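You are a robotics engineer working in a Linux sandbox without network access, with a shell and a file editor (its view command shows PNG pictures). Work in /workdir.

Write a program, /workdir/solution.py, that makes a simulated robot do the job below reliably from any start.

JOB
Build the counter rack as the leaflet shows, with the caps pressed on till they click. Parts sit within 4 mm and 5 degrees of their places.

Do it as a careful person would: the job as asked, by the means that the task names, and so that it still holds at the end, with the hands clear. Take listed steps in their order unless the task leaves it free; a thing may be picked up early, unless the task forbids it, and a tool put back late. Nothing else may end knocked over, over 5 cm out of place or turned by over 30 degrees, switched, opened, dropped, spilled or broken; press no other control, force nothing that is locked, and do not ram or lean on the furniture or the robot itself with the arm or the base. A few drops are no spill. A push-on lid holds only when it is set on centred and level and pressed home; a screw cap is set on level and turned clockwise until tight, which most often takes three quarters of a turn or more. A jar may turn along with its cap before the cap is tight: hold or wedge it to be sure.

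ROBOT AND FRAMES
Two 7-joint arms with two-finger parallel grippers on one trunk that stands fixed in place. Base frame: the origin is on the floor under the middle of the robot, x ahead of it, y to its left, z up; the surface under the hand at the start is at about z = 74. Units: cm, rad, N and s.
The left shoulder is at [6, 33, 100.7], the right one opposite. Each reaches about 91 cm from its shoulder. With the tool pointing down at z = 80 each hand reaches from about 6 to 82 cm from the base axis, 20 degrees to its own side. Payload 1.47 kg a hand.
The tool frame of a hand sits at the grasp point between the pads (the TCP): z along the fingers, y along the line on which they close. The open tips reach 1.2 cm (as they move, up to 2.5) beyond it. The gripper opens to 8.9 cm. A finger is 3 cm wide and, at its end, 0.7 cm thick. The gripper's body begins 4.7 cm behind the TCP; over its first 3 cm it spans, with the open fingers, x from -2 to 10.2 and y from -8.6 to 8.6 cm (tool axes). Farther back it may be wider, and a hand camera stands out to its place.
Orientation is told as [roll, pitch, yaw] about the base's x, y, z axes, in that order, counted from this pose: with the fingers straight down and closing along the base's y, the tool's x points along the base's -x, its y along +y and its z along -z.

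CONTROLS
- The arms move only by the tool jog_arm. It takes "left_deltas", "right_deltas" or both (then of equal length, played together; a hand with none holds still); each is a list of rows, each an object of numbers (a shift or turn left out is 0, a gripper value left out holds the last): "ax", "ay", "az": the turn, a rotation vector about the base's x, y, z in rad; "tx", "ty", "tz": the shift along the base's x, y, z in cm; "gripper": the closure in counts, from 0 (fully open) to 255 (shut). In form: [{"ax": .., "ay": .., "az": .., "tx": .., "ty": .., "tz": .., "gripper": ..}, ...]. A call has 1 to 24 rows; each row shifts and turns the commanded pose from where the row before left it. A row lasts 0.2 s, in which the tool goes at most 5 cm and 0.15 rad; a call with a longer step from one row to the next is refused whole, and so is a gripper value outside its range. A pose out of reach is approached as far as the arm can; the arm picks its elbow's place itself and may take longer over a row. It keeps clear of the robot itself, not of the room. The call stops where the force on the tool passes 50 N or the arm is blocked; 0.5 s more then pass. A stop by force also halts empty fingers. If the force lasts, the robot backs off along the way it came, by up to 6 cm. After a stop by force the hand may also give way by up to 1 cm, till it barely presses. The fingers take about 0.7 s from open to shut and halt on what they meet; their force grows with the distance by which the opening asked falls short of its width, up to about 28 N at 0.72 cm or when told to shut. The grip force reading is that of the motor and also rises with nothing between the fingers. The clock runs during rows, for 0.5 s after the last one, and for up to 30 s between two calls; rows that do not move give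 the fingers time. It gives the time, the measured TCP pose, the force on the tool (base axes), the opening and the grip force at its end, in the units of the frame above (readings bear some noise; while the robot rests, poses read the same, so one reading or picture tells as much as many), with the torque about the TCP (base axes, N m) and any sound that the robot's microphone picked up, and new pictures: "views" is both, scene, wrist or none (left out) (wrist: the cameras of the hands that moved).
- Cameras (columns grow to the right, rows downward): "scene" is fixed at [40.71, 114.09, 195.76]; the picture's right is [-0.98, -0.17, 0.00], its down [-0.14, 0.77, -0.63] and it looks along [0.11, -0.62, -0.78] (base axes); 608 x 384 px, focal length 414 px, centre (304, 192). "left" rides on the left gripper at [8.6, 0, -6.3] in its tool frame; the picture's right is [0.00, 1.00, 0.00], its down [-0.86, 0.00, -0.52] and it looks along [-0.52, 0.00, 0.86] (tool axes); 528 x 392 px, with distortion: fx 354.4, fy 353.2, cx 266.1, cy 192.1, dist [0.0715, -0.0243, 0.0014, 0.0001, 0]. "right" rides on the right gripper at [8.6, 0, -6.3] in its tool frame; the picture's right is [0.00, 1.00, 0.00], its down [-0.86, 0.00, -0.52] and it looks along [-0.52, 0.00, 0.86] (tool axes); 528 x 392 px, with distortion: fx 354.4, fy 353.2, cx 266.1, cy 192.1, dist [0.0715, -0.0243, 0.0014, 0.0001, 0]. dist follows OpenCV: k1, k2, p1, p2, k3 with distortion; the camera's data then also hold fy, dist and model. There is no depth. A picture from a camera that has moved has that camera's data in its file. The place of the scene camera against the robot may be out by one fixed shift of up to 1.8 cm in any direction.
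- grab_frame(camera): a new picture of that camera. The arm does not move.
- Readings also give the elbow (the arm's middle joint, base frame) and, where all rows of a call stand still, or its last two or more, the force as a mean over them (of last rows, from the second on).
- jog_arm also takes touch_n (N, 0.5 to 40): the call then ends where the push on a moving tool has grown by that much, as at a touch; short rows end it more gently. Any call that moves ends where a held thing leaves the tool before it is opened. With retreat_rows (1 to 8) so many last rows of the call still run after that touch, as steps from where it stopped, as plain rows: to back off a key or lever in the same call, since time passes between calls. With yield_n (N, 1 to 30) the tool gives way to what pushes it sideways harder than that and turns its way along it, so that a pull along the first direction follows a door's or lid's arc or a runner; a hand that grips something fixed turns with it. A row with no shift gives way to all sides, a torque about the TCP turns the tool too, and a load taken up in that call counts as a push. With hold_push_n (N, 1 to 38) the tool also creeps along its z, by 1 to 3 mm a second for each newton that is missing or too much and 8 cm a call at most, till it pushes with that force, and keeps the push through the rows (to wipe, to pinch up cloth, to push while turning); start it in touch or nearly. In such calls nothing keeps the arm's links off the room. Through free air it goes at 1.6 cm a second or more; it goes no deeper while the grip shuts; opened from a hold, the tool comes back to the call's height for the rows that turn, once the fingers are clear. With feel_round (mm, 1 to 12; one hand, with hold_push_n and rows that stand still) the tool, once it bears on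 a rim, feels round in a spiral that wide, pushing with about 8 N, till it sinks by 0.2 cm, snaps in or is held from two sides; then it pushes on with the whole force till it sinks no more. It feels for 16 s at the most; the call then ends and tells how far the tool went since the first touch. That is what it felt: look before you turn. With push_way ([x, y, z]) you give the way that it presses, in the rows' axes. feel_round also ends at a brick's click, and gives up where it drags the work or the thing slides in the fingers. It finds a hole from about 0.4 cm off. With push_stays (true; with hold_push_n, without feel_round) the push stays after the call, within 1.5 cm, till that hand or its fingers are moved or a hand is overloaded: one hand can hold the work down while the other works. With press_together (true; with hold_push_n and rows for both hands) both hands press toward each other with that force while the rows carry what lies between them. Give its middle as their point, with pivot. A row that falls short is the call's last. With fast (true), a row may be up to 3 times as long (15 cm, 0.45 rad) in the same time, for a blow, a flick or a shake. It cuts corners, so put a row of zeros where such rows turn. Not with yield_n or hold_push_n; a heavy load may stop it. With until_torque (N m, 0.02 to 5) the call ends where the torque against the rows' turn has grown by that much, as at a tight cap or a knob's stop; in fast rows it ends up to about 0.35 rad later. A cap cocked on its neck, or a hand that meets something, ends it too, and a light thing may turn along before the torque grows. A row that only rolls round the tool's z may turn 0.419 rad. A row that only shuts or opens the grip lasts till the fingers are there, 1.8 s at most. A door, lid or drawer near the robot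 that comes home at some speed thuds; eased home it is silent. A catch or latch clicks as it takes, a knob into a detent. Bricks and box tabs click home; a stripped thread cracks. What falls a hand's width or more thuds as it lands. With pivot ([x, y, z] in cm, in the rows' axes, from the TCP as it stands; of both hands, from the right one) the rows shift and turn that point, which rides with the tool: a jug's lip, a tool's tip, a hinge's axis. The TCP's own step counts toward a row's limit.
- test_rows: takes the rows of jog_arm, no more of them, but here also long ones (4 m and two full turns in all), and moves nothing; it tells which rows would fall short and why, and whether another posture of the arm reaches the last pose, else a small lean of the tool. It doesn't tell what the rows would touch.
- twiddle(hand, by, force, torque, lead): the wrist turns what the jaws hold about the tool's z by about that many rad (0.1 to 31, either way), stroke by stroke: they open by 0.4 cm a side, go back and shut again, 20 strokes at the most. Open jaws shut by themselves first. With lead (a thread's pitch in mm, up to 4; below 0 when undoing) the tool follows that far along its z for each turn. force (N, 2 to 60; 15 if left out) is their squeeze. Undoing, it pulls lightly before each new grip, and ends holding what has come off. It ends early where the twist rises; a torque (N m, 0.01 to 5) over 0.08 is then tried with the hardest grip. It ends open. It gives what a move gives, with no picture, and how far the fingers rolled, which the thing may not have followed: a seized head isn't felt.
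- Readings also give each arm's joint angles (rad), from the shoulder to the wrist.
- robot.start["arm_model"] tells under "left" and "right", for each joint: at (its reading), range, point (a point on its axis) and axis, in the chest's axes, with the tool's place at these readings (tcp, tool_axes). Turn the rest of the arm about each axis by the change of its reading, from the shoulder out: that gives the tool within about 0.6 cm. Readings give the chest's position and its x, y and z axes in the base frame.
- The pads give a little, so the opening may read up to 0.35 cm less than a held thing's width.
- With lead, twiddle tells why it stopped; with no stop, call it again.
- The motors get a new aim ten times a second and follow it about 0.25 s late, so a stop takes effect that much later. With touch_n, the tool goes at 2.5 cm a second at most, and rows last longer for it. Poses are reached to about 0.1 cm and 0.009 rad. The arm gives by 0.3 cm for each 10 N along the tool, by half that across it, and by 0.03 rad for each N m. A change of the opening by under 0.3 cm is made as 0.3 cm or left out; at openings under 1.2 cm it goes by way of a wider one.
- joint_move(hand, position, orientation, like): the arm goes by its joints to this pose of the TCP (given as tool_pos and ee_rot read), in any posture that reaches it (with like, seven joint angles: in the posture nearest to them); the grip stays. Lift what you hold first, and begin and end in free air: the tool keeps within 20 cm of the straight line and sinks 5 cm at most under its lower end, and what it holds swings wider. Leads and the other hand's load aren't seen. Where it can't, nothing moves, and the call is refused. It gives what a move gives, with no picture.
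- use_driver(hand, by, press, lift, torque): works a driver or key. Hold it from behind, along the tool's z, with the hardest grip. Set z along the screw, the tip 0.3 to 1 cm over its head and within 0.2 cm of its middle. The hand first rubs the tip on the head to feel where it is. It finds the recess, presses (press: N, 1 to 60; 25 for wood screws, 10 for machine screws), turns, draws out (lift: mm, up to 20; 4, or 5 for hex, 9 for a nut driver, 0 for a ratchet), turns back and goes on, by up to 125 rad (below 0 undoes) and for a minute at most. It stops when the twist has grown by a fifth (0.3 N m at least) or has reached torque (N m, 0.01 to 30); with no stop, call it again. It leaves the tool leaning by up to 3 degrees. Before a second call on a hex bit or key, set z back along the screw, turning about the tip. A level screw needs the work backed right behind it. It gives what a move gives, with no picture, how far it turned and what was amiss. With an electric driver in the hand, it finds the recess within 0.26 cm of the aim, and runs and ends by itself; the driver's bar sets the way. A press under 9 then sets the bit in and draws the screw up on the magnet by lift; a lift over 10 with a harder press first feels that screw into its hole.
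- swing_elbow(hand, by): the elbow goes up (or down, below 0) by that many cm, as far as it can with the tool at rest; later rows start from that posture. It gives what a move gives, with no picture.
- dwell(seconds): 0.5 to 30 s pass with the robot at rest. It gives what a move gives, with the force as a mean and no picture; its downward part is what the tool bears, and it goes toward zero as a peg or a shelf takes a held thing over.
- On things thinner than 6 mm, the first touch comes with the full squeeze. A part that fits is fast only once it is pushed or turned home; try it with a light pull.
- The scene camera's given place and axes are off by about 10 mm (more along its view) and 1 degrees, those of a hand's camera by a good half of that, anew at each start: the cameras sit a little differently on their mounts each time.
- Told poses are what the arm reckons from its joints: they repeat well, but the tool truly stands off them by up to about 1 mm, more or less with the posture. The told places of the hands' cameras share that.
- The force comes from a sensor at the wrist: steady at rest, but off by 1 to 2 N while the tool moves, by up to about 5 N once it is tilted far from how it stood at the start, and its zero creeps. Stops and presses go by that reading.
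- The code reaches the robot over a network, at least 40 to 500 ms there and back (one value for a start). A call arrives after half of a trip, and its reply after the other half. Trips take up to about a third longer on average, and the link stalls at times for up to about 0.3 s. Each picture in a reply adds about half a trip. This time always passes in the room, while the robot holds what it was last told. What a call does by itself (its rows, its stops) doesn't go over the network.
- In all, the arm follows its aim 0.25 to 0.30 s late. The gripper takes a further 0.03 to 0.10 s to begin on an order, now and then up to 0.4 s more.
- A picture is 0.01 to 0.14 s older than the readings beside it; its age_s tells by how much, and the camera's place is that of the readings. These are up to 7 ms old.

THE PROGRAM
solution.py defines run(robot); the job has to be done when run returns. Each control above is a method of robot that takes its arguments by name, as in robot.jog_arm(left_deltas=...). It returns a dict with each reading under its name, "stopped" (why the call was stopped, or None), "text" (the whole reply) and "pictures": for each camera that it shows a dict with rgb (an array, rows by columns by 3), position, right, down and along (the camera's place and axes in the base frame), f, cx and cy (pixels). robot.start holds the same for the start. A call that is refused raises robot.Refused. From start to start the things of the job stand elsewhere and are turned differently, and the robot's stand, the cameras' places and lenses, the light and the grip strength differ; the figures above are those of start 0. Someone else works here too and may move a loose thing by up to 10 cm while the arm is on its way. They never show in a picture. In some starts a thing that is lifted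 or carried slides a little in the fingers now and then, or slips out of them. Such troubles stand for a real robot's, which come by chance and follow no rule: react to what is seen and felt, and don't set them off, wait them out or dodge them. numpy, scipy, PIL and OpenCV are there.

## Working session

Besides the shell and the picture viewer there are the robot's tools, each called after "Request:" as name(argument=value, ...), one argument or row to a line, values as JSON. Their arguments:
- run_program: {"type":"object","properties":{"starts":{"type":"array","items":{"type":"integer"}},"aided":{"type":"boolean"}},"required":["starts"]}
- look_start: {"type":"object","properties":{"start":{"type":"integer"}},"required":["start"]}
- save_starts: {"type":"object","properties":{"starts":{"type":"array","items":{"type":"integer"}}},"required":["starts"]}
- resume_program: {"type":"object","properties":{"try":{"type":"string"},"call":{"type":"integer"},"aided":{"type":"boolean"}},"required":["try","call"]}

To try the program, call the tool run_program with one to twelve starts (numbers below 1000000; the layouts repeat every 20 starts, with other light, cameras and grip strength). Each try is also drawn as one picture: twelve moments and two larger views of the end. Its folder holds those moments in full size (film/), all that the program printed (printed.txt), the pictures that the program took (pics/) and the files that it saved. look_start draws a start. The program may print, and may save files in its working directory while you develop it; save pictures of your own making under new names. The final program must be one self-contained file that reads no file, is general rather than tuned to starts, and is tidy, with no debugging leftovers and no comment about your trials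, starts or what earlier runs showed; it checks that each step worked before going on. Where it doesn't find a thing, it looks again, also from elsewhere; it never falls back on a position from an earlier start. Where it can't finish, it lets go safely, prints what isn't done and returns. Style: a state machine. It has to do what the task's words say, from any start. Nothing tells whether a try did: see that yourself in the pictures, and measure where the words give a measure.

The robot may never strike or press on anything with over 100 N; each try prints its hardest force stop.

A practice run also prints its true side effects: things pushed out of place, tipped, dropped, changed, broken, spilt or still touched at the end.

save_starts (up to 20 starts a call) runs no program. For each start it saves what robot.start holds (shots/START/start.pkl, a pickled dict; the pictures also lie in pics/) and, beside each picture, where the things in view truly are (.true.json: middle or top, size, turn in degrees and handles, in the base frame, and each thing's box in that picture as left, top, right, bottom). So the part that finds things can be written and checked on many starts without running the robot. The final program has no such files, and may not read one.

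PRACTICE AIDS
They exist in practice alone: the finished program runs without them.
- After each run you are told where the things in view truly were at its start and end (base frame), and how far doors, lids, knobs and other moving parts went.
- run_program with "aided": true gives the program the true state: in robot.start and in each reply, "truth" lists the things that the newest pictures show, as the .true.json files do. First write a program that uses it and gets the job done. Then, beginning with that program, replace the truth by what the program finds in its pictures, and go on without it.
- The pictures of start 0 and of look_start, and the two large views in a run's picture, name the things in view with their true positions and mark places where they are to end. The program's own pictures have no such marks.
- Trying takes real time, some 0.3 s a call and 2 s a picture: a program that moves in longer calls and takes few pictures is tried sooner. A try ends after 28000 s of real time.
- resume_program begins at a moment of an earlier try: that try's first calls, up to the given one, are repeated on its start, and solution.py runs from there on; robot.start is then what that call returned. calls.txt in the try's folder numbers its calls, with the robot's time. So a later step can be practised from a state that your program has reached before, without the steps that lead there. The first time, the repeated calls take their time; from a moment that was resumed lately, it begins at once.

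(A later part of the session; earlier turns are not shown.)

```bash
cd /workdir && cat dev/src/80_machine.py
```

```text
# --------------------------------------------------------------------------------------
# The state machine
# --------------------------------------------------------------------------------------

PATIENCE, MOST_PRESSES, MOST_INSPECTIONS = 70, 6, 3


class State(Enum):
    SURVEY = auto()
    CHOOSE = auto()
    PICK = auto()
    ROUTE = auto()
    HAND_OVER = auto()
    INSERT = auto()
    PRESS = auto()
    SET_DOWN = auto()
    NUDGE = auto()
    RECOVER = auto()
    INSPECT = auto()
    GIVE_UP = auto()
    LET_GO = auto()
    LEAVE = auto()
    END = auto()


AFTER_TROUBLE = {State.GIVE_UP: State.LET_GO, State.LET_GO: State.LEAVE, State.LEAVE: State.END}


class Job:
    """Each state is a method that does its work and returns the next state.

    Trouble leads to RECOVER. Unrest counts the troubles since the last part went in, and makes the
    plans vary; after PATIENCE states in which no part has gone in, the job is given up.
    """

    def __init__(self, robot):
        self.cell = Cell(robot)
        self.places, self.lost, self.cleared, self.reserved, self.stranded = [], [], [], [], {}
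        self.pick_plan = self.handover = self.plan = self.nudge_plan = None
        self.clearing, self.unsure = False, True
        self.idle = self.unrest = self.searches = self.inspections = 0

    def run(self, state=State.SURVEY):
        while state is not State.END:
            self.idle += 1
            if self.idle == PATIENCE:
                state = State.GIVE_UP
            try:
                state = getattr(self, state.name.lower())()
            except (Setback, Lost) as trouble:
                print(f"{state.name}: {trouble}")
                self.unrest += 1
                if isinstance(trouble, Lost):
                    self.doubt(trouble.part)
                state = AFTER_TROUBLE.get(state, State.RECOVER)

    # What the states ask about the job

    @property
    def place(self):
        """The first place that is still empty."""
        return next((place for place in self.places if not place.part), None)

    @property
    def unclicked(self):
        return [place for place in self.places if place.shape is CAP and place.part and not place.clicked]

    @property
    def to_press(self):
        return next((place for place in self.unclicked if place.presses < MOST_PRESSES), None)

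    @property
    def carrier(self):
        return next((arm for arm in self.cell.arms if arm.load), None)

    def loose(self, *shapes):
        held = [arm.load for arm in self.cell.arms]
        return [part for part in self.cell.parts if part.shape in shapes and not part.done and part not in held]

    def loose_near(self, point, within=np.inf):
        """The loose parts of the rack round a point, the nearest first."""
        distances = {part: norm(part.centre - point) for part in self.loose(*RESTS)}
        return sorted((part for part in distances if distances[part] < within), key=distances.get)

    def rack_to_come(self, shape):
        """The parts that will have been added by the time that the last one of this shape is in."""
        last = max(number for number, place in enumerate(self.places) if place.shape is shape)
        return [Part(place.shape, place.goal()) for place in self.places[:last + 1] if not place.part]

    def fouls(self, part):
        """Whether a loose part lies where the rack is to stand."""
        return body_gaps(part.frame[None], solid(pose(), part.shape.hull), solid(self.cell.rack[0].frame, RACK_ROOM))[0] < 0

    def is_stranded(self, part):
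        """Whether the growing rack would put the part out of reach."""
        if part not in self.stranded:
            gone = self.loose(UPRIGHT, part.shape) if part.shape is not CAP else self.loose(*RESTS)
            self.stranded[part] = not np.isfinite(best_pick(self.cell, part, None, gone, self.rack_to_come(part.shape)).cost)
        return self.stranded[part]

    def plan_clearing(self, part):
        """Plans to move the part to a free spot, or first another that is in its way; false if neither can be done."""
        if part in self.cleared:
            return False
        self.pick_plan, self.clearing, self.reserved = best_pick(self.cell, part, unrest=self.unrest), True, []
        if not np.isfinite(self.pick_plan.cost):
            others = [other for other in self.loose(*RESTS) if other is not part and other not in self.cleared]
            in_the_way, self.reserved = obstructions(self.cell, part, others)
            picks = (best_pick(self.cell, other, unrest=self.unrest) for other in in_the_way)
            self.pick_plan = next((pick for pick in picks if np.isfinite(pick.cost)), None)
        return self.pick_plan is not None

    def plan_nudging(self, part):
        self.nudge_plan = plan_nudge(self.cell, part, self.rack_to_come(CAP), self.unrest)
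        return self.nudge_plan is not None

    def free_up(self, parts):
        """The state that will move one of the parts out of its place, or else one of its neighbours, if any can."""
        if any(self.plan_clearing(part) for part in parts):
            return State.PICK
        if any(self.plan_nudging(part) for part in parts):
            return State.NUDGE
        neighbours = (other for part in parts for other in self.loose_near(part.centre, 26.0) if other not in parts)
        return State.PICK if any(self.plan_clearing(other) for other in neighbours) else None

    # Keeping track of the parts

    def doubt(self, part):
        """Notes that a part has to be looked for. Unless it has been dropped, it is kept clear of till then."""
        self.unsure = True
        if part.shape is not PLINTH and part not in self.lost:
            self.lost.append(part)
        for arm in self.cell.arms:
            if arm.load is part:
                arm.load = None
                self.strike_off([part])

    def strike_off(self, parts):
        self.cell.parts = [part for part in self.cell.parts if part not in parts]

    def landing(self, part):
        """Where to look for a part that has been lost: where it was, or on whatever is below."""
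        over_rack = self.fouls(part) and len(self.cell.rack) > 4
        return part.centre if part.done else np.r_[part.centre[:2], min(part.centre[2], RACK_TOP - 4.0) if over_rack else TABLE]

    def look_about(self):
        """Pictures of the whole table and of the spots where parts were lost, taken from safely high up."""
        cell = self.cell
        for arm in cell.arms if self.places else ():
            go_to_best(arm, raised(arm.tool, max(RACK_TOP + 18.0 - arm.tool[2, 3], 0.0))[None])
            park(arm)
        self.strike_off([part for part in self.lost if not part.done])
        spots = [self.landing(part) for part in self.lost[-2:]]
        cell.unseen = [UNSEEN, *(spot[:, None] + np.array([span(30, 30, 18)]) for spot in spots)]
        try:
            views = tour(cell, 8.0 if self.unrest else 0.0)
            for spot in spots:
                views += look_round(cell, spot, 3)
        finally:
            cell.unseen = []
        return views

    def locate_rack(self, views):
        """Finds the plinth, unless it is seen where it was. Whatever is not seen to be gone from it goes with it."""
        cell = self.cell
        if not self.places:
            cell.parts.append(Part(PLINTH, find_plinth(cell, views), done=True))
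            self.places = rack_places(cell.rack[0])
        elif not still_there(cell, plinth := cell.rack[0], views):
            frames = find_plinth(cell, views) @ PLINTH.symmetry
            plinth.frame = max(frames, key=lambda frame: frame[:3, 0] @ plinth.frame[:3, 0])
            self.stranded.clear()
        for place in self.places:
            if place.part:
                place.fill(place.part)
        gone = sight_rack(cell, views, [part for part in self.lost if part.done])
        self.strike_off(gone)
        for place in self.places:
            if place.part in gone:
                place.vacate()

    def adopt(self):
        """Counts as placed the parts that have been found sitting in an empty place."""
        for place in self.places:
            for part, symmetry in itertools.product(self.loose(place.shape), place.shape.symmetry):
                if not place.part and place.misfit(part.frame @ symmetry, place.goal()) < SEATED:
                    place.fill(part)

    # The states

    def survey(self):
        cell, views = self.cell, self.look_about()
        self.locate_rack(views)
        self.strike_off([part for part in self.loose(*INVENTORY) if not still_there(cell, part, views)])
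        take_stock(cell, views, self.lost)
        self.adopt()
        self.lost = [part for part in self.lost if not part.done and missing(cell, part.shape)]
        unfound = [shape.name for shape in INVENTORY if missing(cell, shape)]
        self.searches = self.searches + 1 if unfound else 0
        if self.searches % 3:
            raise Setback(f"not yet found: {', '.join(unfound)}")
        self.unsure = False
        for arm in cell.arms:
            arm.camera.doubt = 0.03
        return State.ROUTE if self.carrier else State.CHOOSE

    def choose(self):
        cell, place = self.cell, self.place
        if self.to_press:
            return State.PRESS
        if not place:
            return State.INSPECT
        candidates = self.loose(place.shape)
        if not candidates:
            return State.SURVEY if self.searches < 6 else State.GIVE_UP
        if state := self.free_up([part for part in self.loose(*RESTS) if self.fouls(part)]):
            return state
        stranded = sorted(filter(self.is_stranded, self.loose(*RESTS)), key=lambda part: part in candidates)
        urgent = [stranded.pop()] if stranded and stranded[-1] in candidates else []
        if any(self.plan_clearing(part) for part in stranded):
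            return State.PICK
        onward = onward_costs(cell, place)
        if not any(np.isfinite(costs).any() for costs in onward.values()):
            if any(self.plan_clearing(part) for part in self.loose_near(place.goal()[:3, 3])):
                return State.PICK
            raise Setback(f"there is no way in for the {place.name}")
        for parts in (urgent, candidates):
            picks = [best_pick(cell, part, onward, unrest=self.unrest) for part in parts]
            if any(np.isfinite(pick.cost) for pick in picks):
                self.pick_plan, self.clearing, self.reserved = min(picks, key=lambda pick: pick.cost), False, []
                return State.PICK
            if state := self.free_up(parts):
                return state
        raise Lost(candidates[0], "is out of reach")

    def pick(self):
        take_up(self.pick_plan)
        self.stranded.pop(self.pick_plan.part, None)
        self.cleared += [self.pick_plan.part] * self.clearing
        return State.ROUTE

    def route(self):
        arm = self.carrier
        if self.clearing or arm.load.shape is not self.place.shape:
            return State.SET_DOWN
        self.plan = plan_placing(arm, [self.place])[0]
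        direct = np.inf if is_askew(arm) else self.plan.cost
        if direct > HANDOVER_COST + 3.0 and arm.load.shape in (UPRIGHT, BEAM):
            self.handover = plan_handover(arm, onward_costs(self.cell, self.place), direct - 2.0, self.unrest)
            if self.handover:
                return State.HAND_OVER
        return State.INSERT if np.isfinite(direct) else State.SET_DOWN

    def hand_over(self):
        hand_over(self.carrier, *self.handover[1:])
        return State.ROUTE

    def insert(self):
        place, self.cell.click_heard = self.place, False
        put_in(self.carrier, place, self.plan, wary=self.unrest > 0)
        print(f"The {place.name} is in.")
        self.idle, self.unrest, self.cleared = 0, 0, []
        return State.CHOOSE

    def press(self):
        place = self.to_press
        place.presses += 1
        plan = plan_press(self.cell, place.part, self.unrest)
        if not np.isfinite(plan.cost):
            raise Setback(f"the {place.name} cannot be pressed")
        press_home(place, plan)
        print(f"The {place.name} has clicked.")
        self.idle = self.unrest = 0
        return State.CHOOSE

    def set_down(self):
        arm = self.carrier
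        shape = arm.load.shape
        onward = onward_costs(self.cell, self.place) if shape is self.place.shape and not self.clearing else None
        put_in(arm, *plan_set_down(arm, self.rack_to_come(shape), onward, self.reserved))
        return State.CHOOSE

    def nudge(self):
        self.unrest += 1
        self.doubt(self.nudge_plan.part)
        carry_out(self.nudge_plan)
        return State.SURVEY

    def recover(self):
        for arm in self.cell.arms:
            arm.withdraw()
        self.unsure |= self.unrest % 3 == 0
        self.clearing ^= self.unrest % 4 == 0
        return State.SURVEY if self.unsure else State.ROUTE if self.carrier else State.CHOOSE

    def inspect(self):
        """Looks the finished rack over from all round."""
        cell = self.cell
        self.inspections += 1
        views = look_round(cell, cell.rack[0].centre + 14 * Z, 4, elevations=(30, 65))
        gone = sight_rack(cell, views, cell.rack)
        if gone and self.inspections < MOST_INSPECTIONS:
            raise Lost(gone[-1], "is not to be seen in the rack")
        faults = [f"the {place.name} does not seem to sit right" for place in self.places
                  if place.part in gone or place.misfit(place.part.frame, place.goal()) > 2 * SEATED]
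        faults += [f"the {place.name} has not clicked" for place in self.unclicked]
        print(f"Not done: {', '.join(faults)}." if faults else "The rack is built.")
        return State.LEAVE

    def give_up(self):
        undone = [place.name for place in self.places if not place.part or place in self.unclicked]
        print(f"Not done: {', '.join(undone or ['the last look' if self.places else 'the whole rack'])}.")
        for arm in self.cell.arms:
            arm.withdraw()
        if self.carrier:
            put_in(self.carrier, *plan_set_down(self.carrier))
        return State.LEAVE

    def let_go(self):
        """Where the load cannot be taken to a free spot, it is lowered onto what is below."""
        for arm in self.cell.arms:
            arm.withdraw()
            if arm.load:
                arm.advance(raised(arm.aim, TABLE - arm.tool[2, 3]))
                arm.way_back = [raised(backed(arm.aim, HOVER), HOVER), backed(arm.aim, HOVER)]
                arm.let_go(3 * FINGER_ROOM)
                arm.withdraw()
        return State.LEAVE

    def leave(self):
        for arm in self.cell.arms:
            arm.withdraw()
            park(arm)
        return State.END


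def run(robot):
    Job(robot).run()
```

Request:
run_program(
  starts=[112,113,114,115,116,117,118,119,120,121,122,123],
)

```text
start 112: the program ran to its end; ended at 1347 s after 764 calls; force stops 0; side effects: none; picture: runs/028_start112/film.png
truly, at the start (base frame, cm): rack upright middle [54.0, 57.9, 84.7], turned -50.0 degrees; rack beam middle [70.0, -11.0, 75.1], turned -4.0 degrees; rack upright middle [88.4, 24.9, 84.7], turned 136.0 degrees; rack beam middle [69.0, -15.0, 75.1], turned 0.0 degrees; rack upright middle [46.9, 34.2, 84.7], turned -107.0 degrees; rack beam middle [67.8, -18.8, 75.1], turned -3.0 degrees; rack upright middle [74.7, 62.2, 84.7], turned 92.0 degrees; rack beam middle [71.0, -24.4, 75.1], turned 2.0 degrees; rack deck middle [70.7, 36.8, 75.4], turned 1.0 degrees; rack deck middle [65.6, -43.5, 75.4], turned 153.0 degrees; upright cap middle [55.9, 24.0, 74.9], turned -134.0 degrees; upright cap middle [45.3, 13.6, 74.9], turned 39.0 degrees; upright cap middle [50.1, 3.4, 74.9], turned -83.0 degrees; upright cap middle [54.1, 11.7, 74.9], turned 58.0 degrees; upright holder middle [70.5, 53.0, 75.5], turned -90.0 degrees
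truly, at the end (base frame, cm): rack upright middle [77.5, 22.7, 85.9], turned -90.0 degrees; rack beam middle [64.5, 10.0, 91.8], turned 90.0 degrees; rack upright middle [64.5, -2.8, 85.9], turned 90.0 degrees; rack beam middle [77.6, 9.9, 91.8], turned 90.0 degrees; rack upright middle [77.5, -2.8, 85.9], turned 90.0 degrees; rack beam middle [64.5, 9.9, 81.3], turned 90.0 degrees; rack upright middle [64.5, 22.7, 85.9], turned -90.0 degrees; rack deck middle [71.1, 10.0, 93.5], turned 90.0 degrees; rack deck middle [71.0, 10.1, 83.0], turned -90.0 degrees; upright cap middle [77.6, -3.5, 96.3], turned -179.0 degrees; upright cap middle [64.5, 23.4, 96.3], turned 90.0 degrees; upright cap middle [64.5, -3.5, 96.3], turned -90.0 degrees; upright cap middle [77.5, 23.3, 96.3], turned 1.0 degrees
The far left upright is in.
The far right upright is in.
The near left upright is in.
The near right upright is in.
PICK: the right hand touched something on its way to the beam
HAND_OVER: the beam has slid in the fingers
The lower far beam is in.
The lower near beam is in.
The lower deck is in.
The upper far beam is in.
The upper near beam is in.
The upper deck is in.
The cap of the far left upright is in.
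The cap of the far left upright has clicked.
The cap of the far right upright is in.
The cap of the far right upright has clicked.
The cap of the near left upright is in.
The cap of the near left upright has clicked.
The cap of the near right upright is in.
The cap of the near right upright has clicked.
The rack is built.

start 113: the program ran to its end; ended at 1575 s after 906 calls; force stops 0; side effects: none; picture: runs/028_start113/film.png
truly, at the start (base frame, cm): rack upright middle [50.2, 40.7, 84.7], turned -125.0 degrees; rack beam middle [42.0, -32.1, 75.1], turned -80.0 degrees; rack upright middle [86.6, 26.8, 84.7], turned 178.0 degrees; rack beam middle [64.0, -35.0, 75.1], turned 0.0 degrees; rack upright middle [32.3, 2.1, 84.7], turned -145.0 degrees; rack beam middle [63.8, -39.6, 75.1], turned -5.0 degrees; rack upright middle [68.5, 44.7, 84.7], turned 19.0 degrees; rack beam middle [62.7, -45.8, 75.1], turned -6.0 degrees; rack deck middle [69.0, 19.2, 75.4], turned 9.0 degrees; rack deck middle [51.0, -59.0, 75.4], turned 176.0 degrees; upright cap middle [62.3, -30.8, 74.9], turned 96.0 degrees; upright cap middle [48.6, 10.3, 74.9], turned 143.0 degrees; upright cap middle [39.4, 11.5, 74.9], turned -81.0 degrees; upright cap middle [42.3, 0.9, 74.9], turned 88.0 degrees; rack plinth middle [66.0, -10.0, 75.9], turned -90.0 degrees
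truly, at the end (base frame, cm): rack upright middle [59.5, 2.8, 85.9], turned -90.0 degrees; rack beam middle [72.5, -9.9, 81.3], turned -90.0 degrees; rack upright middle [59.4, -22.8, 86.0], turned 90.0 degrees; rack beam middle [59.5, -10.0, 91.8], turned 90.0 degrees; rack upright middle [72.5, 2.8, 85.9], turned -90.0 degrees; rack beam middle [72.5, -10.0, 91.8], turned 90.0 degrees; rack upright middle [72.6, -22.7, 86.0], turned 90.0 degrees; rack beam middle [59.5, -10.0, 81.3], turned -90.0 degrees; rack deck middle [66.1, -10.0, 93.5], turned -90.0 degrees; rack deck middle [66.1, -9.9, 83.0], turned -90.0 degrees; upright cap middle [59.4, -23.4, 96.3], turned 90.0 degrees; upright cap middle [59.5, 3.4, 96.3], turned 90.0 degrees; upright cap middle [72.6, -23.4, 96.3], turned -179.0 degrees; upright cap middle [72.5, 3.5, 96.3], turned 0.0 degrees
PICK: the upright is no longer where it was
The far left upright is in.
The far right upright is in.
PICK: the upright is no longer where it was
The near left upright is in.
The near right upright is in.
The lower far beam is in.
The lower near beam is in.
The lower deck is in.
The upper far beam is in.
INSERT: the upper near beam touched something on its way in
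The upper near beam is in.
The upper deck is in.
The cap of the far left upright is in.
The cap of the far left upright has clicked.
The cap of the far right upright is in.
The cap of the far right upright has clicked.
The cap of the near left upright is in.
The cap of the near left upright has clicked.
PICK: the cap has been shifted
PICK: the cap has been shifted
PICK: the cap has been shifted
The cap of the near right upright is in.
The cap of the near right upright has clicked.
The rack is built.

start 114: the program ran to its end; ended at 1612 s after 1003 calls; force stops 0; side effects: none; picture: runs/028_start114/film.png
truly, at the start (base frame, cm): rack upright middle [41.5, 47.2, 84.7], turned -163.0 degrees; rack beam middle [72.3, -19.3, 75.1], turned 3.0 degrees; rack upright middle [79.6, 32.2, 84.7], turned -22.0 degrees; rack beam middle [63.1, -24.4, 75.1], turned 3.0 degrees; rack upright middle [88.2, 27.9, 84.7], turned -9.0 degrees; rack beam middle [68.0, -28.5, 75.1], turned 0.0 degrees; rack upright middle [63.3, 35.0, 77.1], turned 89.0 degrees; rack beam middle [71.3, -34.4, 75.1], turned -173.0 degrees; rack deck middle [62.7, 27.8, 75.4], turned -1.0 degrees; rack deck middle [70.7, -48.6, 75.4], turned -20.0 degrees; upright cap middle [49.9, 0.0, 74.9], turned -130.0 degrees; upright cap middle [42.7, 7.4, 74.9], turned 85.0 degrees; upright cap middle [36.8, 7.6, 74.9], turned 78.0 degrees; upright cap middle [42.4, -6.0, 74.9], turned 122.0 degrees; rack plinth middle [66.0, 0.0, 75.9], turned -90.0 degrees
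truly, at the end (base frame, cm): rack upright middle [72.5, 12.7, 85.9], turned -90.0 degrees; rack beam middle [59.5, 0.0, 91.8], turned 90.0 degrees; rack upright middle [59.5, 12.7, 85.9], turned -90.0 degrees; rack beam middle [72.5, 0.0, 91.8], turned 90.0 degrees; rack beam middle [59.5, 0.0, 81.3], turned -90.0 degrees; rack upright middle [72.5, -12.8, 85.9], turned 90.0 degrees; rack beam middle [72.6, 0.0, 81.3], turned -90.0 degrees; rack deck middle [46.4, -0.9, 76.3], turned -87.0 degrees; rack deck middle [66.2, 0.0, 83.0], turned -90.0 degrees; upright cap middle [36.7, 7.6, 74.9], turned 79.0 degrees; upright cap middle [38.4, -9.9, 74.9], turned -158.0 degrees
The far left upright is in.
The far right upright is in.
The near left upright is in.
The near right upright is in.
The lower far beam is in.
The lower near beam is in.
The lower deck is in.
The upper far beam is in.
The upper near beam is in.
INSERT: the deck has slid in the fingers
SET_DOWN: the deck has slid in the fingers
SET_DOWN: the deck is not to be seen in the fingers
SET_DOWN: the deck is not to be seen in the fingers
SET_DOWN: joint_move was refused: it found no way there; nothing moved
SET_DOWN: the deck is not to be seen in the fingers
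SET_DOWN: the deck is not to be seen in the fingers
SET_DOWN: the deck is not to be seen in the fingers
SET_DOWN: the deck is not to be seen in the fingers
SET_DOWN: the deck is not to be seen in the fingers
SET_DOWN: the deck is not to be seen in the fingers
SET_DOWN: the deck is not to be seen in the fingers
SURVEY: the deck slipped out of the fingers
SURVEY: not yet found: cap
SURVEY: not yet found: cap
PICK: the left hand touched something on its way to the deck
PICK: the left hand touched something on its way to the deck
PICK: the left hand touched something on its way to the deck
SURVEY: not yet found: cap
SURVEY: not yet found: cap
PICK: the right hand touched something on its way to the deck
SURVEY: not yet found: cap
SURVEY: not yet found: cap
Not done: upper deck, cap of the far left upright, cap of the far right upright, cap of the near left upright, cap of the near right upright.

start 115: the program ran to its end; ended at 1866 s after 895 calls; force stops 0; side effects: none; picture: runs/028_start115/film.png
truly, at the start (base frame, cm): rack upright middle [38.2, 12.4, 84.7], turned 66.0 degrees; rack beam middle [54.8, -20.2, 75.1], turned -170.0 degrees; rack upright middle [78.2, 27.1, 75.0], turned 4.0 degrees; rack beam middle [64.0, -25.0, 75.1], turned 0.0 degrees; rack upright middle [55.8, 55.4, 75.7], turned 92.0 degrees; rack beam middle [57.5, -29.2, 75.1], turned -173.0 degrees; rack upright middle [70.5, 51.4, 84.7], turned -80.0 degrees; rack beam middle [56.8, -34.8, 75.1], turned 0.0 degrees; rack deck middle [64.0, 25.1, 75.4], turned 2.0 degrees; rack deck middle [66.6, -52.1, 75.4], turned -171.0 degrees; upright cap middle [48.8, -5.8, 74.9], turned -157.0 degrees; upright cap middle [38.0, -10.6, 74.9], turned 177.0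 degrees; upright cap middle [42.6, 0.1, 74.9], turned 111.0 degrees; upright cap middle [48.8, 8.1, 74.9], turned 55.0 degrees; rack plinth middle [66.0, 0.0, 75.9], turned -90.0 degrees; upright holder middle [66.7, 40.8, 75.5], turned -83.0 degrees
truly, at the end (base frame, cm): rack upright middle [72.5, 12.7, 85.9], turned -90.0 degrees; rack beam middle [59.5, 0.0, 91.8], turned -90.0 degrees; rack upright middle [59.5, -12.8, 85.9], turned 90.0 degrees; rack beam middle [72.6, 0.0, 91.8], turned 90.0 degrees; rack upright middle [59.5, 12.7, 85.9], turned -90.0 degrees; rack beam middle [59.5, 0.0, 81.3], turned -90.0 degrees; rack upright middle [72.5, -12.8, 85.9], turned 90.0 degrees; rack beam middle [72.6, 0.0, 81.3], turned -90.0 degrees; rack deck middle [66.0, 0.1, 93.5], turned 90.0 degrees; rack deck middle [66.0, 0.2, 83.0], turned -90.0 degrees; upright cap middle [59.5, -13.5, 96.3], turned -89.0 degrees; upright cap middle [72.5, -13.5, 96.3], turned 90.0 degrees; upright cap middle [59.5, 13.4, 96.3], turned 91.0 degrees; upright cap middle [72.5, 13.3, 96.3], turned 1.0 degrees; upright holder middle [66.7, 40.8, 75.5], turned -83.0 degrees
The far left upright is in.
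The far right upright is in.
The near left upright is in.
The near right upright is in.
The lower far beam is in.
The lower near beam is in.
The lower deck is in.
The upper far beam is in.
The upper near beam is in.
The upper deck is in.
The cap of the far left upright is in.
The cap of the far left upright has clicked.
The cap of the far right upright is in.
The cap of the far right upright has clicked.
The cap of the near left upright is in.
The cap of the near left upright has clicked.
INSERT: the cap slipped out of the fingers
PICK: the cap has been shifted
INSERT: the cap of the near right upright does not go in
The cap of the near right upright is in.
The cap of the near right upright has clicked.
The rack is built.

start 116: the program ran to its end; ended at 1386 s after 788 calls; force stops 0; side effects: none; picture: runs/028_start116/film.png
truly, at the start (base frame, cm): rack upright middle [86.8, 52.4, 84.7], turned 17.0 degrees; rack beam middle [65.4, -19.9, 75.1], turned 1.0 degrees; rack upright middle [68.7, 50.4, 84.7], turned 159.0 degrees; rack beam middle [70.6, -26.8, 75.1], turned 168.0 degrees; rack upright middle [33.2, 15.2, 84.7], turned -45.0 degrees; rack beam middle [39.2, -27.7, 75.1], turned 119.0 degrees; rack upright middle [58.0, 50.3, 84.7], turned -158.0 degrees; rack beam middle [65.7, -34.4, 75.1], turned -1.0 degrees; rack deck middle [64.9, 27.3, 75.4], turned 9.0 degrees; rack deck middle [66.7, -49.6, 75.4], turned 81.0 degrees; upright cap middle [82.8, -1.8, 74.9], turned 134.0 degrees; upright cap middle [49.2, 24.8, 74.9], turned -9.0 degrees; upright cap middle [49.1, -0.8, 74.9], turned 104.0 degrees; upright cap middle [47.2, 11.1, 74.9], turned 70.0 degrees
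truly, at the end (base frame, cm): rack upright middle [59.5, -12.8, 86.0], turned 90.0 degrees; rack beam middle [59.5, 0.0, 91.8], turned 90.0 degrees; rack upright middle [72.6, -12.8, 85.9], turned 90.0 degrees; rack beam middle [59.5, 0.0, 81.3], turned 90.0 degrees; rack upright middle [72.5, 12.7, 85.9], turned -90.0 degrees; rack upright middle [59.5, 12.7, 85.9], turned -90.0 degrees; rack deck middle [66.1, 0.0, 93.5], turned 90.0 degrees; rack deck middle [66.0, 0.0, 83.0], turned 90.0 degrees; upright cap middle [72.6, -13.4, 96.3], turned 90.0 degrees; upright cap middle [59.5, 13.4, 96.3], turned 0.0 degrees; upright cap middle [72.5, 13.4, 96.3], turned -180.0 degrees; upright cap middle [59.5, -13.4, 96.4], turned 0.0 degrees
The far left upright is in.
The far right upright is in.
The near left upright is in.
The near right upright is in.
The lower far beam is in.
The lower near beam is in.
The lower deck is in.
PICK: the beam has been shifted
The upper far beam is in.
The upper near beam is in.
The upper deck is in.
The cap of the far left upright is in.
The cap of the far left upright has clicked.
The cap of the far right upright is in.
The cap of the far right upright has clicked.
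The cap of the near left upright is in.
The cap of the near left upright has clicked.
The cap of the near right upright is in.
The cap of the near right upright has clicked.
The rack is built.

start 117: the program ran to its end; ended at 1399 s after 698 calls; force stops 0; side effects: none; picture: runs/028_start117/film.png
truly, at the start (base frame, cm): rack upright middle [73.5, 46.2, 84.7], turned 44.0 degrees; rack beam middle [72.0, -24.5, 75.1], turned -2.0 degrees; rack upright middle [46.1, 33.2, 84.7], turned -158.0 degrees; rack beam middle [69.4, -31.5, 75.1], turned -1.0 degrees; rack upright middle [61.2, 54.0, 75.0], turned 2.0 degrees; rack beam middle [64.1, -36.0, 75.1], turned 0.0 degrees; rack upright middle [85.6, 32.9, 84.7], turned 17.0 degrees; rack beam middle [69.4, -41.4, 75.1], turned -9.0 degrees; rack deck middle [71.1, 20.5, 75.4], turned 2.0 degrees; rack deck middle [62.3, -54.6, 75.4], turned -1.0 degrees; upright cap middle [85.3, -9.9, 74.9], turned -178.0 degrees; upright cap middle [58.3, -15.8, 74.9], turned 28.0 degrees; upright cap middle [39.6, 10.3, 74.9], turned 33.0 degrees; upright cap middle [51.1, -26.6, 74.9], turned 12.0 degrees
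truly, at the end (base frame, cm): rack upright middle [77.6, -17.8, 85.9], turned 90.0 degrees; rack beam middle [64.5, -5.0, 91.8], turned 90.0 degrees; rack upright middle [77.5, 7.8, 85.9], turned -90.0 degrees; rack beam middle [77.5, -5.0, 91.8], turned -90.0 degrees; rack upright middle [64.5, -17.7, 85.9], turned 90.0 degrees; rack beam middle [64.5, -5.0, 81.3], turned -90.0 degrees; rack upright middle [64.5, 7.8, 85.9], turned -90.0 degrees; rack beam middle [77.5, -5.0, 81.3], turned -90.0 degrees; rack deck middle [71.1, -4.9, 93.5], turned -90.0 degrees; rack deck middle [71.1, -4.9, 83.0], turned 90.0 degrees; upright cap middle [64.5, 8.5, 96.3], turned -180.0 degrees; upright cap middle [64.4, -18.3, 96.3], turned 0.0 degrees; upright cap middle [77.5, 8.4, 96.3], turned -91.0 degrees; upright cap middle [77.6, -18.4, 96.3], turned 89.0 degrees
The far left upright is in.
The far right upright is in.
The near left upright is in.
The near right upright is in.
The lower far beam is in.
The lower near beam is in.
The lower deck is in.
The upper far beam is in.
The upper near beam is in.
The upper deck is in.
The cap of the far left upright is in.
The cap of the far left upright has clicked.
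The cap of the far right upright is in.
The cap of the far right upright has clicked.
The cap of the near left upright is in.
The cap of the near left upright has clicked.
The cap of the near right upright is in.
The cap of the near right upright has clicked.
The rack is built.

start 118: the program ran to its end; ended at 1751 s after 963 calls; force stops 0; side effects: none; picture: runs/028_start118/film.png
truly, at the start (base frame, cm): rack upright middle [34.6, 40.0, 84.7], turned -49.0 degrees; rack beam middle [48.4, -17.9, 75.1], turned -91.0 degrees; rack upright middle [90.7, 38.0, 84.7], turned -8.0 degrees; rack beam middle [63.6, -25.8, 75.1], turned 3.0 degrees; rack upright middle [54.5, 52.7, 84.7], turned 73.0 degrees; rack beam middle [82.0, -5.6, 75.1], turned 73.0 degrees; rack upright middle [71.9, 53.3, 84.7], turned 179.0 degrees; rack beam middle [65.1, -31.3, 75.1], turned -2.0 degrees; rack deck middle [65.1, 28.8, 75.4], turned -178.0 degrees; rack deck middle [54.9, -52.0, 75.4], turned 67.0 degrees; upright cap middle [50.2, 2.1, 74.9], turned 134.0 degrees; upright cap middle [79.2, 16.0, 74.9], turned 117.0 degrees; upright cap middle [68.2, -21.2, 74.9], turned 22.0 degrees; upright cap middle [53.1, -11.0, 74.9], turned -128.0 degrees; rack plinth middle [66.0, 0.0, 75.9], turned -90.0 degrees
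truly, at the end (base frame, cm): rack upright middle [72.6, -12.8, 85.9], turned 90.0 degrees; rack beam middle [59.5, 0.0, 81.3], turned -90.0 degrees; rack upright middle [59.5, -12.8, 85.9], turned 90.0 degrees; rack beam middle [59.5, 0.0, 91.8], turned 90.0 degrees; rack upright middle [72.5, 12.7, 85.9], turned -90.0 degrees; rack upright middle [59.5, 12.7, 85.9], turned -90.0 degrees; rack beam middle [72.6, 0.0, 91.8], turned -90.0 degrees; rack deck middle [66.1, -0.1, 83.0], turned -90.0 degrees; rack deck middle [66.1, 0.0, 93.5], turned 90.0 degrees; upright cap middle [72.5, 13.4, 96.3], turned 180.0 degrees; upright cap middle [59.4, -13.5, 96.3], turned 90.0 degrees; upright cap middle [72.6, -13.4, 96.3], turned -1.0 degrees; upright cap middle [59.5, 13.4, 96.3], turned -90.0 degrees
The far left upright is in.
The far right upright is in.
The near left upright is in.
The near right upright is in.
The lower far beam is in.
The lower near beam is in.
The lower deck is in.
INSERT: the beam has slid in the fingers
The upper far beam is in.
INSERT: the beam has slid in the fingers
The upper near beam is in.
The upper deck is in.
The cap of the far left upright is in.
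The cap of the far left upright has clicked.
The cap of the far right upright is in.
The cap of the far right upright has clicked.
The cap of the near left upright is in.
The cap of the near left upright has clicked.
The cap of the near right upright is in.
The cap of the near right upright has clicked.
The rack is built.

start 119: the program ran to its end; ended at 2929 s after 1710 calls; force stops 0; side effects: none; picture: runs/028_start119/film.png
truly, at the start (base frame, cm): rack upright middle [70.6, 46.3, 85.5], turned 95.0 degrees; rack beam middle [82.9, -5.3, 75.1], turned -105.0 degrees; rack upright middle [57.2, 46.3, 85.5], turned 40.0 degrees; rack beam middle [44.4, -3.6, 75.1], turned -86.0 degrees; rack upright middle [43.7, 41.4, 84.7], turned -157.0 degrees; rack beam middle [70.6, -24.2, 75.1], turned 175.0 degrees; rack upright middle [82.6, 52.2, 84.7], turned 106.0 degrees; rack beam middle [66.0, -31.8, 75.1], turned 5.0 degrees; rack deck middle [69.2, 30.9, 75.4], turned 177.0 degrees; rack deck middle [73.2, -48.2, 75.4], turned 47.0 degrees; upright cap middle [50.5, 20.3, 74.9], turned -82.0 degrees; upright cap middle [80.1, 17.4, 74.9], turned -80.0 degrees; upright cap middle [37.3, -21.9, 74.9], turned -172.0 degrees; upright cap middle [52.3, 2.0, 74.9], turned 148.0 degrees; rack plinth middle [66.0, 5.0, 75.9], turned -90.0 degrees
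truly, at the end (base frame, cm): rack beam middle [59.5, 4.9, 91.8], turned -90.0 degrees; rack upright middle [72.5, -7.8, 85.9], turned 90.0 degrees; rack upright middle [59.5, -7.8, 85.9], turned 90.0 degrees; rack beam middle [59.5, 5.0, 81.3], turned 90.0 degrees; rack deck middle [66.0, 5.0, 93.5], turned 89.0 degrees; rack deck middle [66.1, 5.0, 83.0], turned 90.0 degrees; upright cap middle [36.4, 17.9, 74.9], turned -133.0 degrees; upright cap middle [72.5, -8.5, 96.3], turned -90.0 degrees; upright cap middle [72.6, 18.3, 96.3], turned 91.0 degrees
The far left upright is in.
The far right upright is in.
The near left upright is in.
The near right upright is in.
The lower far beam is in.
The lower near beam is in.
The lower deck is in.
The upper far beam is in.
PICK: the beam slipped out of the fingers
The upper near beam is in.
INSERT: the deck slipped out of the fingers
SURVEY: not yet found: holder
SURVEY: not yet found: holder
PICK: the deck is no longer where it was
SURVEY: not yet found: holder
SURVEY: not yet found: holder
PICK: the deck is no longer where it was
SURVEY: not yet found: holder
SURVEY: not yet found: holder
The upper deck is in.
INSERT: the cap slipped out of the fingers
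The cap of the far left upright is in.
The cap of the far left upright has clicked.
The cap of the far right upright is in.
The cap of the far right upright has clicked.
The cap of the near left upright is in.
The cap of the near left upright has clicked.
Not done: cap of the near right upright.

start 120: the program ran to its end; ended at 1232 s after 697 calls; force stops 0; side effects: none; picture: runs/028_start120/film.png
truly, at the start (base frame, cm): rack upright middle [61.4, 42.8, 84.7], turned 154.0 degrees; rack beam middle [66.7, -15.3, 75.1], turned -3.0 degrees; rack upright middle [41.8, 12.4, 84.7], turned -64.0 degrees; rack beam middle [67.8, -20.8, 75.1], turned 1.0 degrees; rack upright middle [63.7, 67.8, 75.7], turned 78.0 degrees; rack beam middle [69.0, -24.5, 75.1], turned 0.0 degrees; rack upright middle [90.3, 8.5, 84.7], turned -64.0 degrees; rack beam middle [67.7, -28.7, 75.1], turned -174.0 degrees; rack deck middle [69.8, 32.2, 75.4], turned 1.0 degrees; rack deck middle [54.2, -42.1, 75.4], turned -16.0 degrees; upright cap middle [54.7, 0.6, 74.9], turned 67.0 degrees; upright cap middle [44.5, 19.4, 74.9], turned -55.0 degrees; upright cap middle [49.5, -16.8, 74.9], turned 4.0 degrees; upright cap middle [56.7, 14.5, 74.9], turned -92.0 degrees; rack plinth middle [71.0, 5.0, 75.9], turned -90.0 degrees
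truly, at the end (base frame, cm): rack upright middle [77.5, -7.8, 85.9], turned 90.0 degrees; rack beam middle [64.5, 5.0, 91.8], turned 90.0 degrees; rack upright middle [77.5, 17.7, 85.9], turned -90.0 degrees; rack beam middle [64.5, 5.0, 81.3], turned 90.0 degrees; rack upright middle [64.5, -7.8, 85.9], turned 90.0 degrees; rack upright middle [64.5, 17.7, 85.9], turned -90.0 degrees; rack deck middle [71.1, 5.0, 93.5], turned 90.0 degrees; rack deck middle [71.1, 5.0, 83.0], turned 90.0 degrees; upright cap middle [77.5, 18.4, 96.3], turned 1.0 degrees; upright cap middle [64.5, 18.4, 96.3], turned -90.0 degrees; upright cap middle [77.6, -8.5, 96.3], turned 90.0 degrees; upright cap middle [64.5, -8.4, 96.3], turned -89.0 degrees
The far left upright is in.
The far right upright is in.
The near left upright is in.
The near right upright is in.
The lower far beam is in.
The lower near beam is in.
The lower deck is in.
The upper far beam is in.
The upper near beam is in.
The upper deck is in.
The cap of the far left upright is in.
The cap of the far left upright has clicked.
INSERT: the cap has slid in the fingers
INSERT: the cap has slid in the fingers
The cap of the far right upright is in.
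The cap of the far right upright has clicked.
The cap of the near left upright is in.
The cap of the near left upright has clicked.
The cap of the near right upright is in.
The cap of the near right upright has clicked.
The rack is built.

start 121: the program ran to its end; ended at 1397 s after 789 calls; force stops 0; side effects: none; picture: runs/028_start121/film.png
truly, at the start (base frame, cm): rack upright middle [74.8, 52.6, 84.7], turned -8.0 degrees; rack beam middle [38.2, -2.7, 75.1], turned -7.0 degrees; rack upright middle [83.5, 16.2, 84.7], turned 126.0 degrees; rack beam middle [70.1, -23.6, 75.1], turned 11.0 degrees; rack upright middle [73.5, 29.2, 77.8], turned -178.0 degrees; rack beam middle [64.3, -29.0, 75.1], turned 0.0 degrees; rack upright middle [65.0, 53.3, 84.7], turned -45.0 degrees; rack beam middle [61.1, -34.4, 75.1], turned -8.0 degrees; rack deck middle [67.8, 28.3, 75.4], turned 2.0 degrees; rack deck middle [62.8, -50.7, 75.4], turned -154.0 degrees; upright cap middle [48.2, 4.4, 74.9], turned 114.0 degrees; upright cap middle [82.7, 9.8, 74.9], turned -126.0 degrees; upright cap middle [42.9, -27.2, 74.9], turned 75.0 degrees; upright cap middle [51.5, 14.4, 74.9], turned 54.0 degrees
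truly, at the end (base frame, cm): rack upright middle [59.5, 12.7, 85.9], turned -90.0 degrees; rack upright middle [72.5, -12.7, 85.9], turned 90.0 degrees; rack beam middle [72.5, 0.0, 91.8], turned 90.0 degrees; rack upright middle [59.5, -12.8, 85.9], turned 90.0 degrees; rack beam middle [59.5, -0.1, 91.8], turned 90.0 degrees; rack upright middle [72.5, 12.8, 85.9], turned -90.0 degrees; rack beam middle [59.5, 0.0, 81.3], turned -90.0 degrees; rack deck middle [66.1, 0.0, 93.5], turned 90.0 degrees; rack deck middle [66.0, 0.0, 83.0], turned -90.0 degrees; upright cap middle [59.5, -13.5, 96.3], turned 90.0 degrees; upright cap middle [59.5, 13.3, 96.3], turned -90.0 degrees; upright cap middle [72.5, -13.4, 96.3], turned 0.0 degrees; upright cap middle [72.5, 13.5, 96.3], turned 0.0 degrees
The far left upright is in.
The far right upright is in.
The near left upright is in.
The near right upright is in.
The lower far beam is in.
The lower near beam is in.
The lower deck is in.
The upper far beam is in.
The upper near beam is in.
The upper deck is in.
The cap of the far left upright is in.
The cap of the far left upright has clicked.
The cap of the far right upright is in.
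The cap of the far right upright has clicked.
The cap of the near left upright is in.
The cap of the near left upright has clicked.
The cap of the near right upright is in.
The cap of the near right upright has clicked.
The rack is built.

start 122: the program ran to its end; ended at 1402 s after 837 calls; force stops 0; side effects: none; picture: runs/028_start122/film.png
truly, at the start (base frame, cm): rack upright middle [82.3, 33.4, 84.7], turned -22.0 degrees; rack beam middle [66.3, -19.9, 75.1], turned 6.0 degrees; rack upright middle [47.9, 32.3, 84.7], turned -95.0 degrees; rack beam middle [36.1, -11.9, 75.1], turned -85.0 degrees; rack upright middle [79.5, 40.5, 84.7], turned 111.0 degrees; rack beam middle [65.1, -25.4, 75.1], turned -1.0 degrees; rack upright middle [58.0, 35.4, 77.8], turned 164.0 degrees; rack beam middle [55.5, -30.6, 75.1], turned -3.0 degrees; rack deck middle [64.9, 31.3, 75.4], turned -6.0 degrees; rack deck middle [45.7, -48.3, 75.4], turned 44.0 degrees; upright cap middle [42.3, 46.9, 74.9], turned 127.0 degrees; upright cap middle [51.9, 4.3, 74.9], turned -161.0 degrees; upright cap middle [49.2, 14.0, 74.9], turned 159.0 degrees; upright cap middle [85.4, 9.3, 74.9], turned -180.0 degrees; rack plinth middle [66.0, 5.0, 75.9], turned -90.0 degrees
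truly, at the end (base frame, cm): rack upright middle [59.5, -7.8, 85.9], turned 90.0 degrees; rack beam middle [72.6, 5.0, 91.8], turned -90.0 degrees; rack upright middle [72.5, 17.8, 85.9], turned -90.0 degrees; rack upright middle [72.6, -7.7, 85.9], turned 90.0 degrees; rack beam middle [59.5, 5.1, 91.8], turned -90.0 degrees; rack upright middle [59.5, 17.8, 85.9], turned -90.0 degrees; rack beam middle [59.5, 5.0, 81.3], turned 90.0 degrees; rack deck middle [66.1, 5.0, 93.5], turned 90.0 degrees; rack deck middle [66.0, 5.0, 83.0], turned -90.0 degrees; upright cap middle [72.6, -8.3, 96.3], turned 0.0 degrees; upright cap middle [59.5, -8.4, 96.3], turned -179.0 degrees; upright cap middle [72.6, 18.5, 96.4], turned 90.0 degrees; upright cap middle [59.5, 18.5, 96.3], turned -180.0 degrees; upright holder middle [65.9, 49.3, 75.5], turned -87.0 degrees
The far left upright is in.
The far right upright is in.
The near left upright is in.
The near right upright is in.
The lower far beam is in.
The lower near beam is in.
The lower deck is in.
The upper far beam is in.
The upper near beam is in.
The upper deck is in.
The cap of the far left upright is in.
The cap of the far left upright has clicked.
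INSERT: the cap has slid in the fingers
The cap of the far right upright is in.
The cap of the far right upright has clicked.
The cap of the near left upright is in.
The cap of the near left upright has clicked.
The cap of the near right upright is in.
The cap of the near right upright has clicked.
INSPECT: the upright is not to be seen in the rack
The rack is built.

start 123: the program ran to its end; ended at 1734 s after 1061 calls; force stops 0; side effects: none; picture: runs/028_start123/film.png
truly, at the start (base frame, cm): rack upright middle [56.3, 15.0, 84.7], turned 145.0 degrees; rack beam middle [70.5, -21.2, 75.1], turned 2.0 degrees; rack upright middle [80.7, 50.5, 84.7], turned 31.0 degrees; rack beam middle [69.0, -25.6, 75.1], turned 3.0 degrees; rack upright middle [41.2, 38.0, 84.7], turned -152.0 degrees; rack beam middle [64.7, -30.6, 75.1], turned 2.0 degrees; rack upright middle [56.8, 31.3, 84.7], turned 40.0 degrees; rack beam middle [70.8, -35.8, 75.1], turned -1.0 degrees; rack deck middle [76.4, 26.6, 75.4], turned 6.0 degrees; rack deck middle [65.7, -49.7, 75.4], turned -156.0 degrees; upright cap middle [87.3, 2.3, 74.9], turned -120.0 degrees; upright cap middle [56.3, -0.1, 74.9], turned 175.0 degrees; upright cap middle [55.3, -7.2, 74.9], turned -9.0 degrees; upright cap middle [51.2, -1.7, 74.9], turned -1.0 degrees; rack plinth middle [71.0, 0.0, 75.9], turned -90.0 degrees
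truly, at the end (base frame, cm): rack upright middle [77.5, 12.7, 85.9], turned -90.0 degrees; rack beam middle [64.5, -0.1, 91.8], turned 90.0 degrees; rack upright middle [64.5, -12.8, 85.9], turned 90.0 degrees; rack beam middle [77.5, -0.1, 91.8], turned 90.0 degrees; rack upright middle [77.5, -12.8, 85.9], turned 90.0 degrees; rack beam middle [77.6, -0.1, 81.3], turned 90.0 degrees; rack upright middle [64.5, 12.7, 85.9], turned -90.0 degrees; rack beam middle [64.5, 0.0, 81.3], turned 90.0 degrees; rack deck middle [42.7, 34.9, 75.4], turned 142.0 degrees; rack deck middle [71.0, 0.0, 83.0], turned -90.0 degrees; upright cap middle [49.6, 7.8, 74.9], turned -134.0 degrees; upright cap middle [56.3, -0.1, 74.9], turned 175.0 degrees; upright cap middle [55.3, -7.2, 74.9], turned -9.0 degrees; upright cap middle [51.2, -1.7, 74.9], turned -1.0 degrees
The far left upright is in.
The far right upright is in.
The near left upright is in.
The near right upright is in.
The lower far beam is in.
The lower near beam is in.
The lower deck is in.
The upper far beam is in.
The upper near beam is in.
INSERT: the deck is not to be seen in the fingers
SET_DOWN: the deck is not to be seen in the fingers
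SET_DOWN: the deck is not to be seen in the fingers
INSERT: the deck is not to be seen in the fingers
SET_DOWN: the deck is not to be seen in the fingers
SET_DOWN: the deck is not to be seen in the fingers
SET_DOWN: the deck is not to be seen in the fingers
SET_DOWN: the deck is not to be seen in the fingers
INSERT: the deck is not to be seen in the fingers
INSERT: the deck is not to be seen in the fingers
INSERT: the deck is not to be seen in the fingers
INSERT: the deck is not to be seen in the fingers
SET_DOWN: the deck is not to be seen in the fingers
SET_DOWN: the deck is not to be seen in the fingers
SET_DOWN: the deck is not to be seen in the fingers
SET_DOWN: the deck is not to be seen in the fingers
SET_DOWN: the deck is not to be seen in the fingers
SET_DOWN: the deck is not to be seen in the fingers
SET_DOWN: the deck is not to be seen in the fingers
SET_DOWN: the deck is not to be seen in the fingers
Not done: upper deck, cap of the far left upright, cap of the far right upright, cap of the near left upright, cap of the near right upright.
GIVE_UP: the deck is not to be seen in the fingers
```

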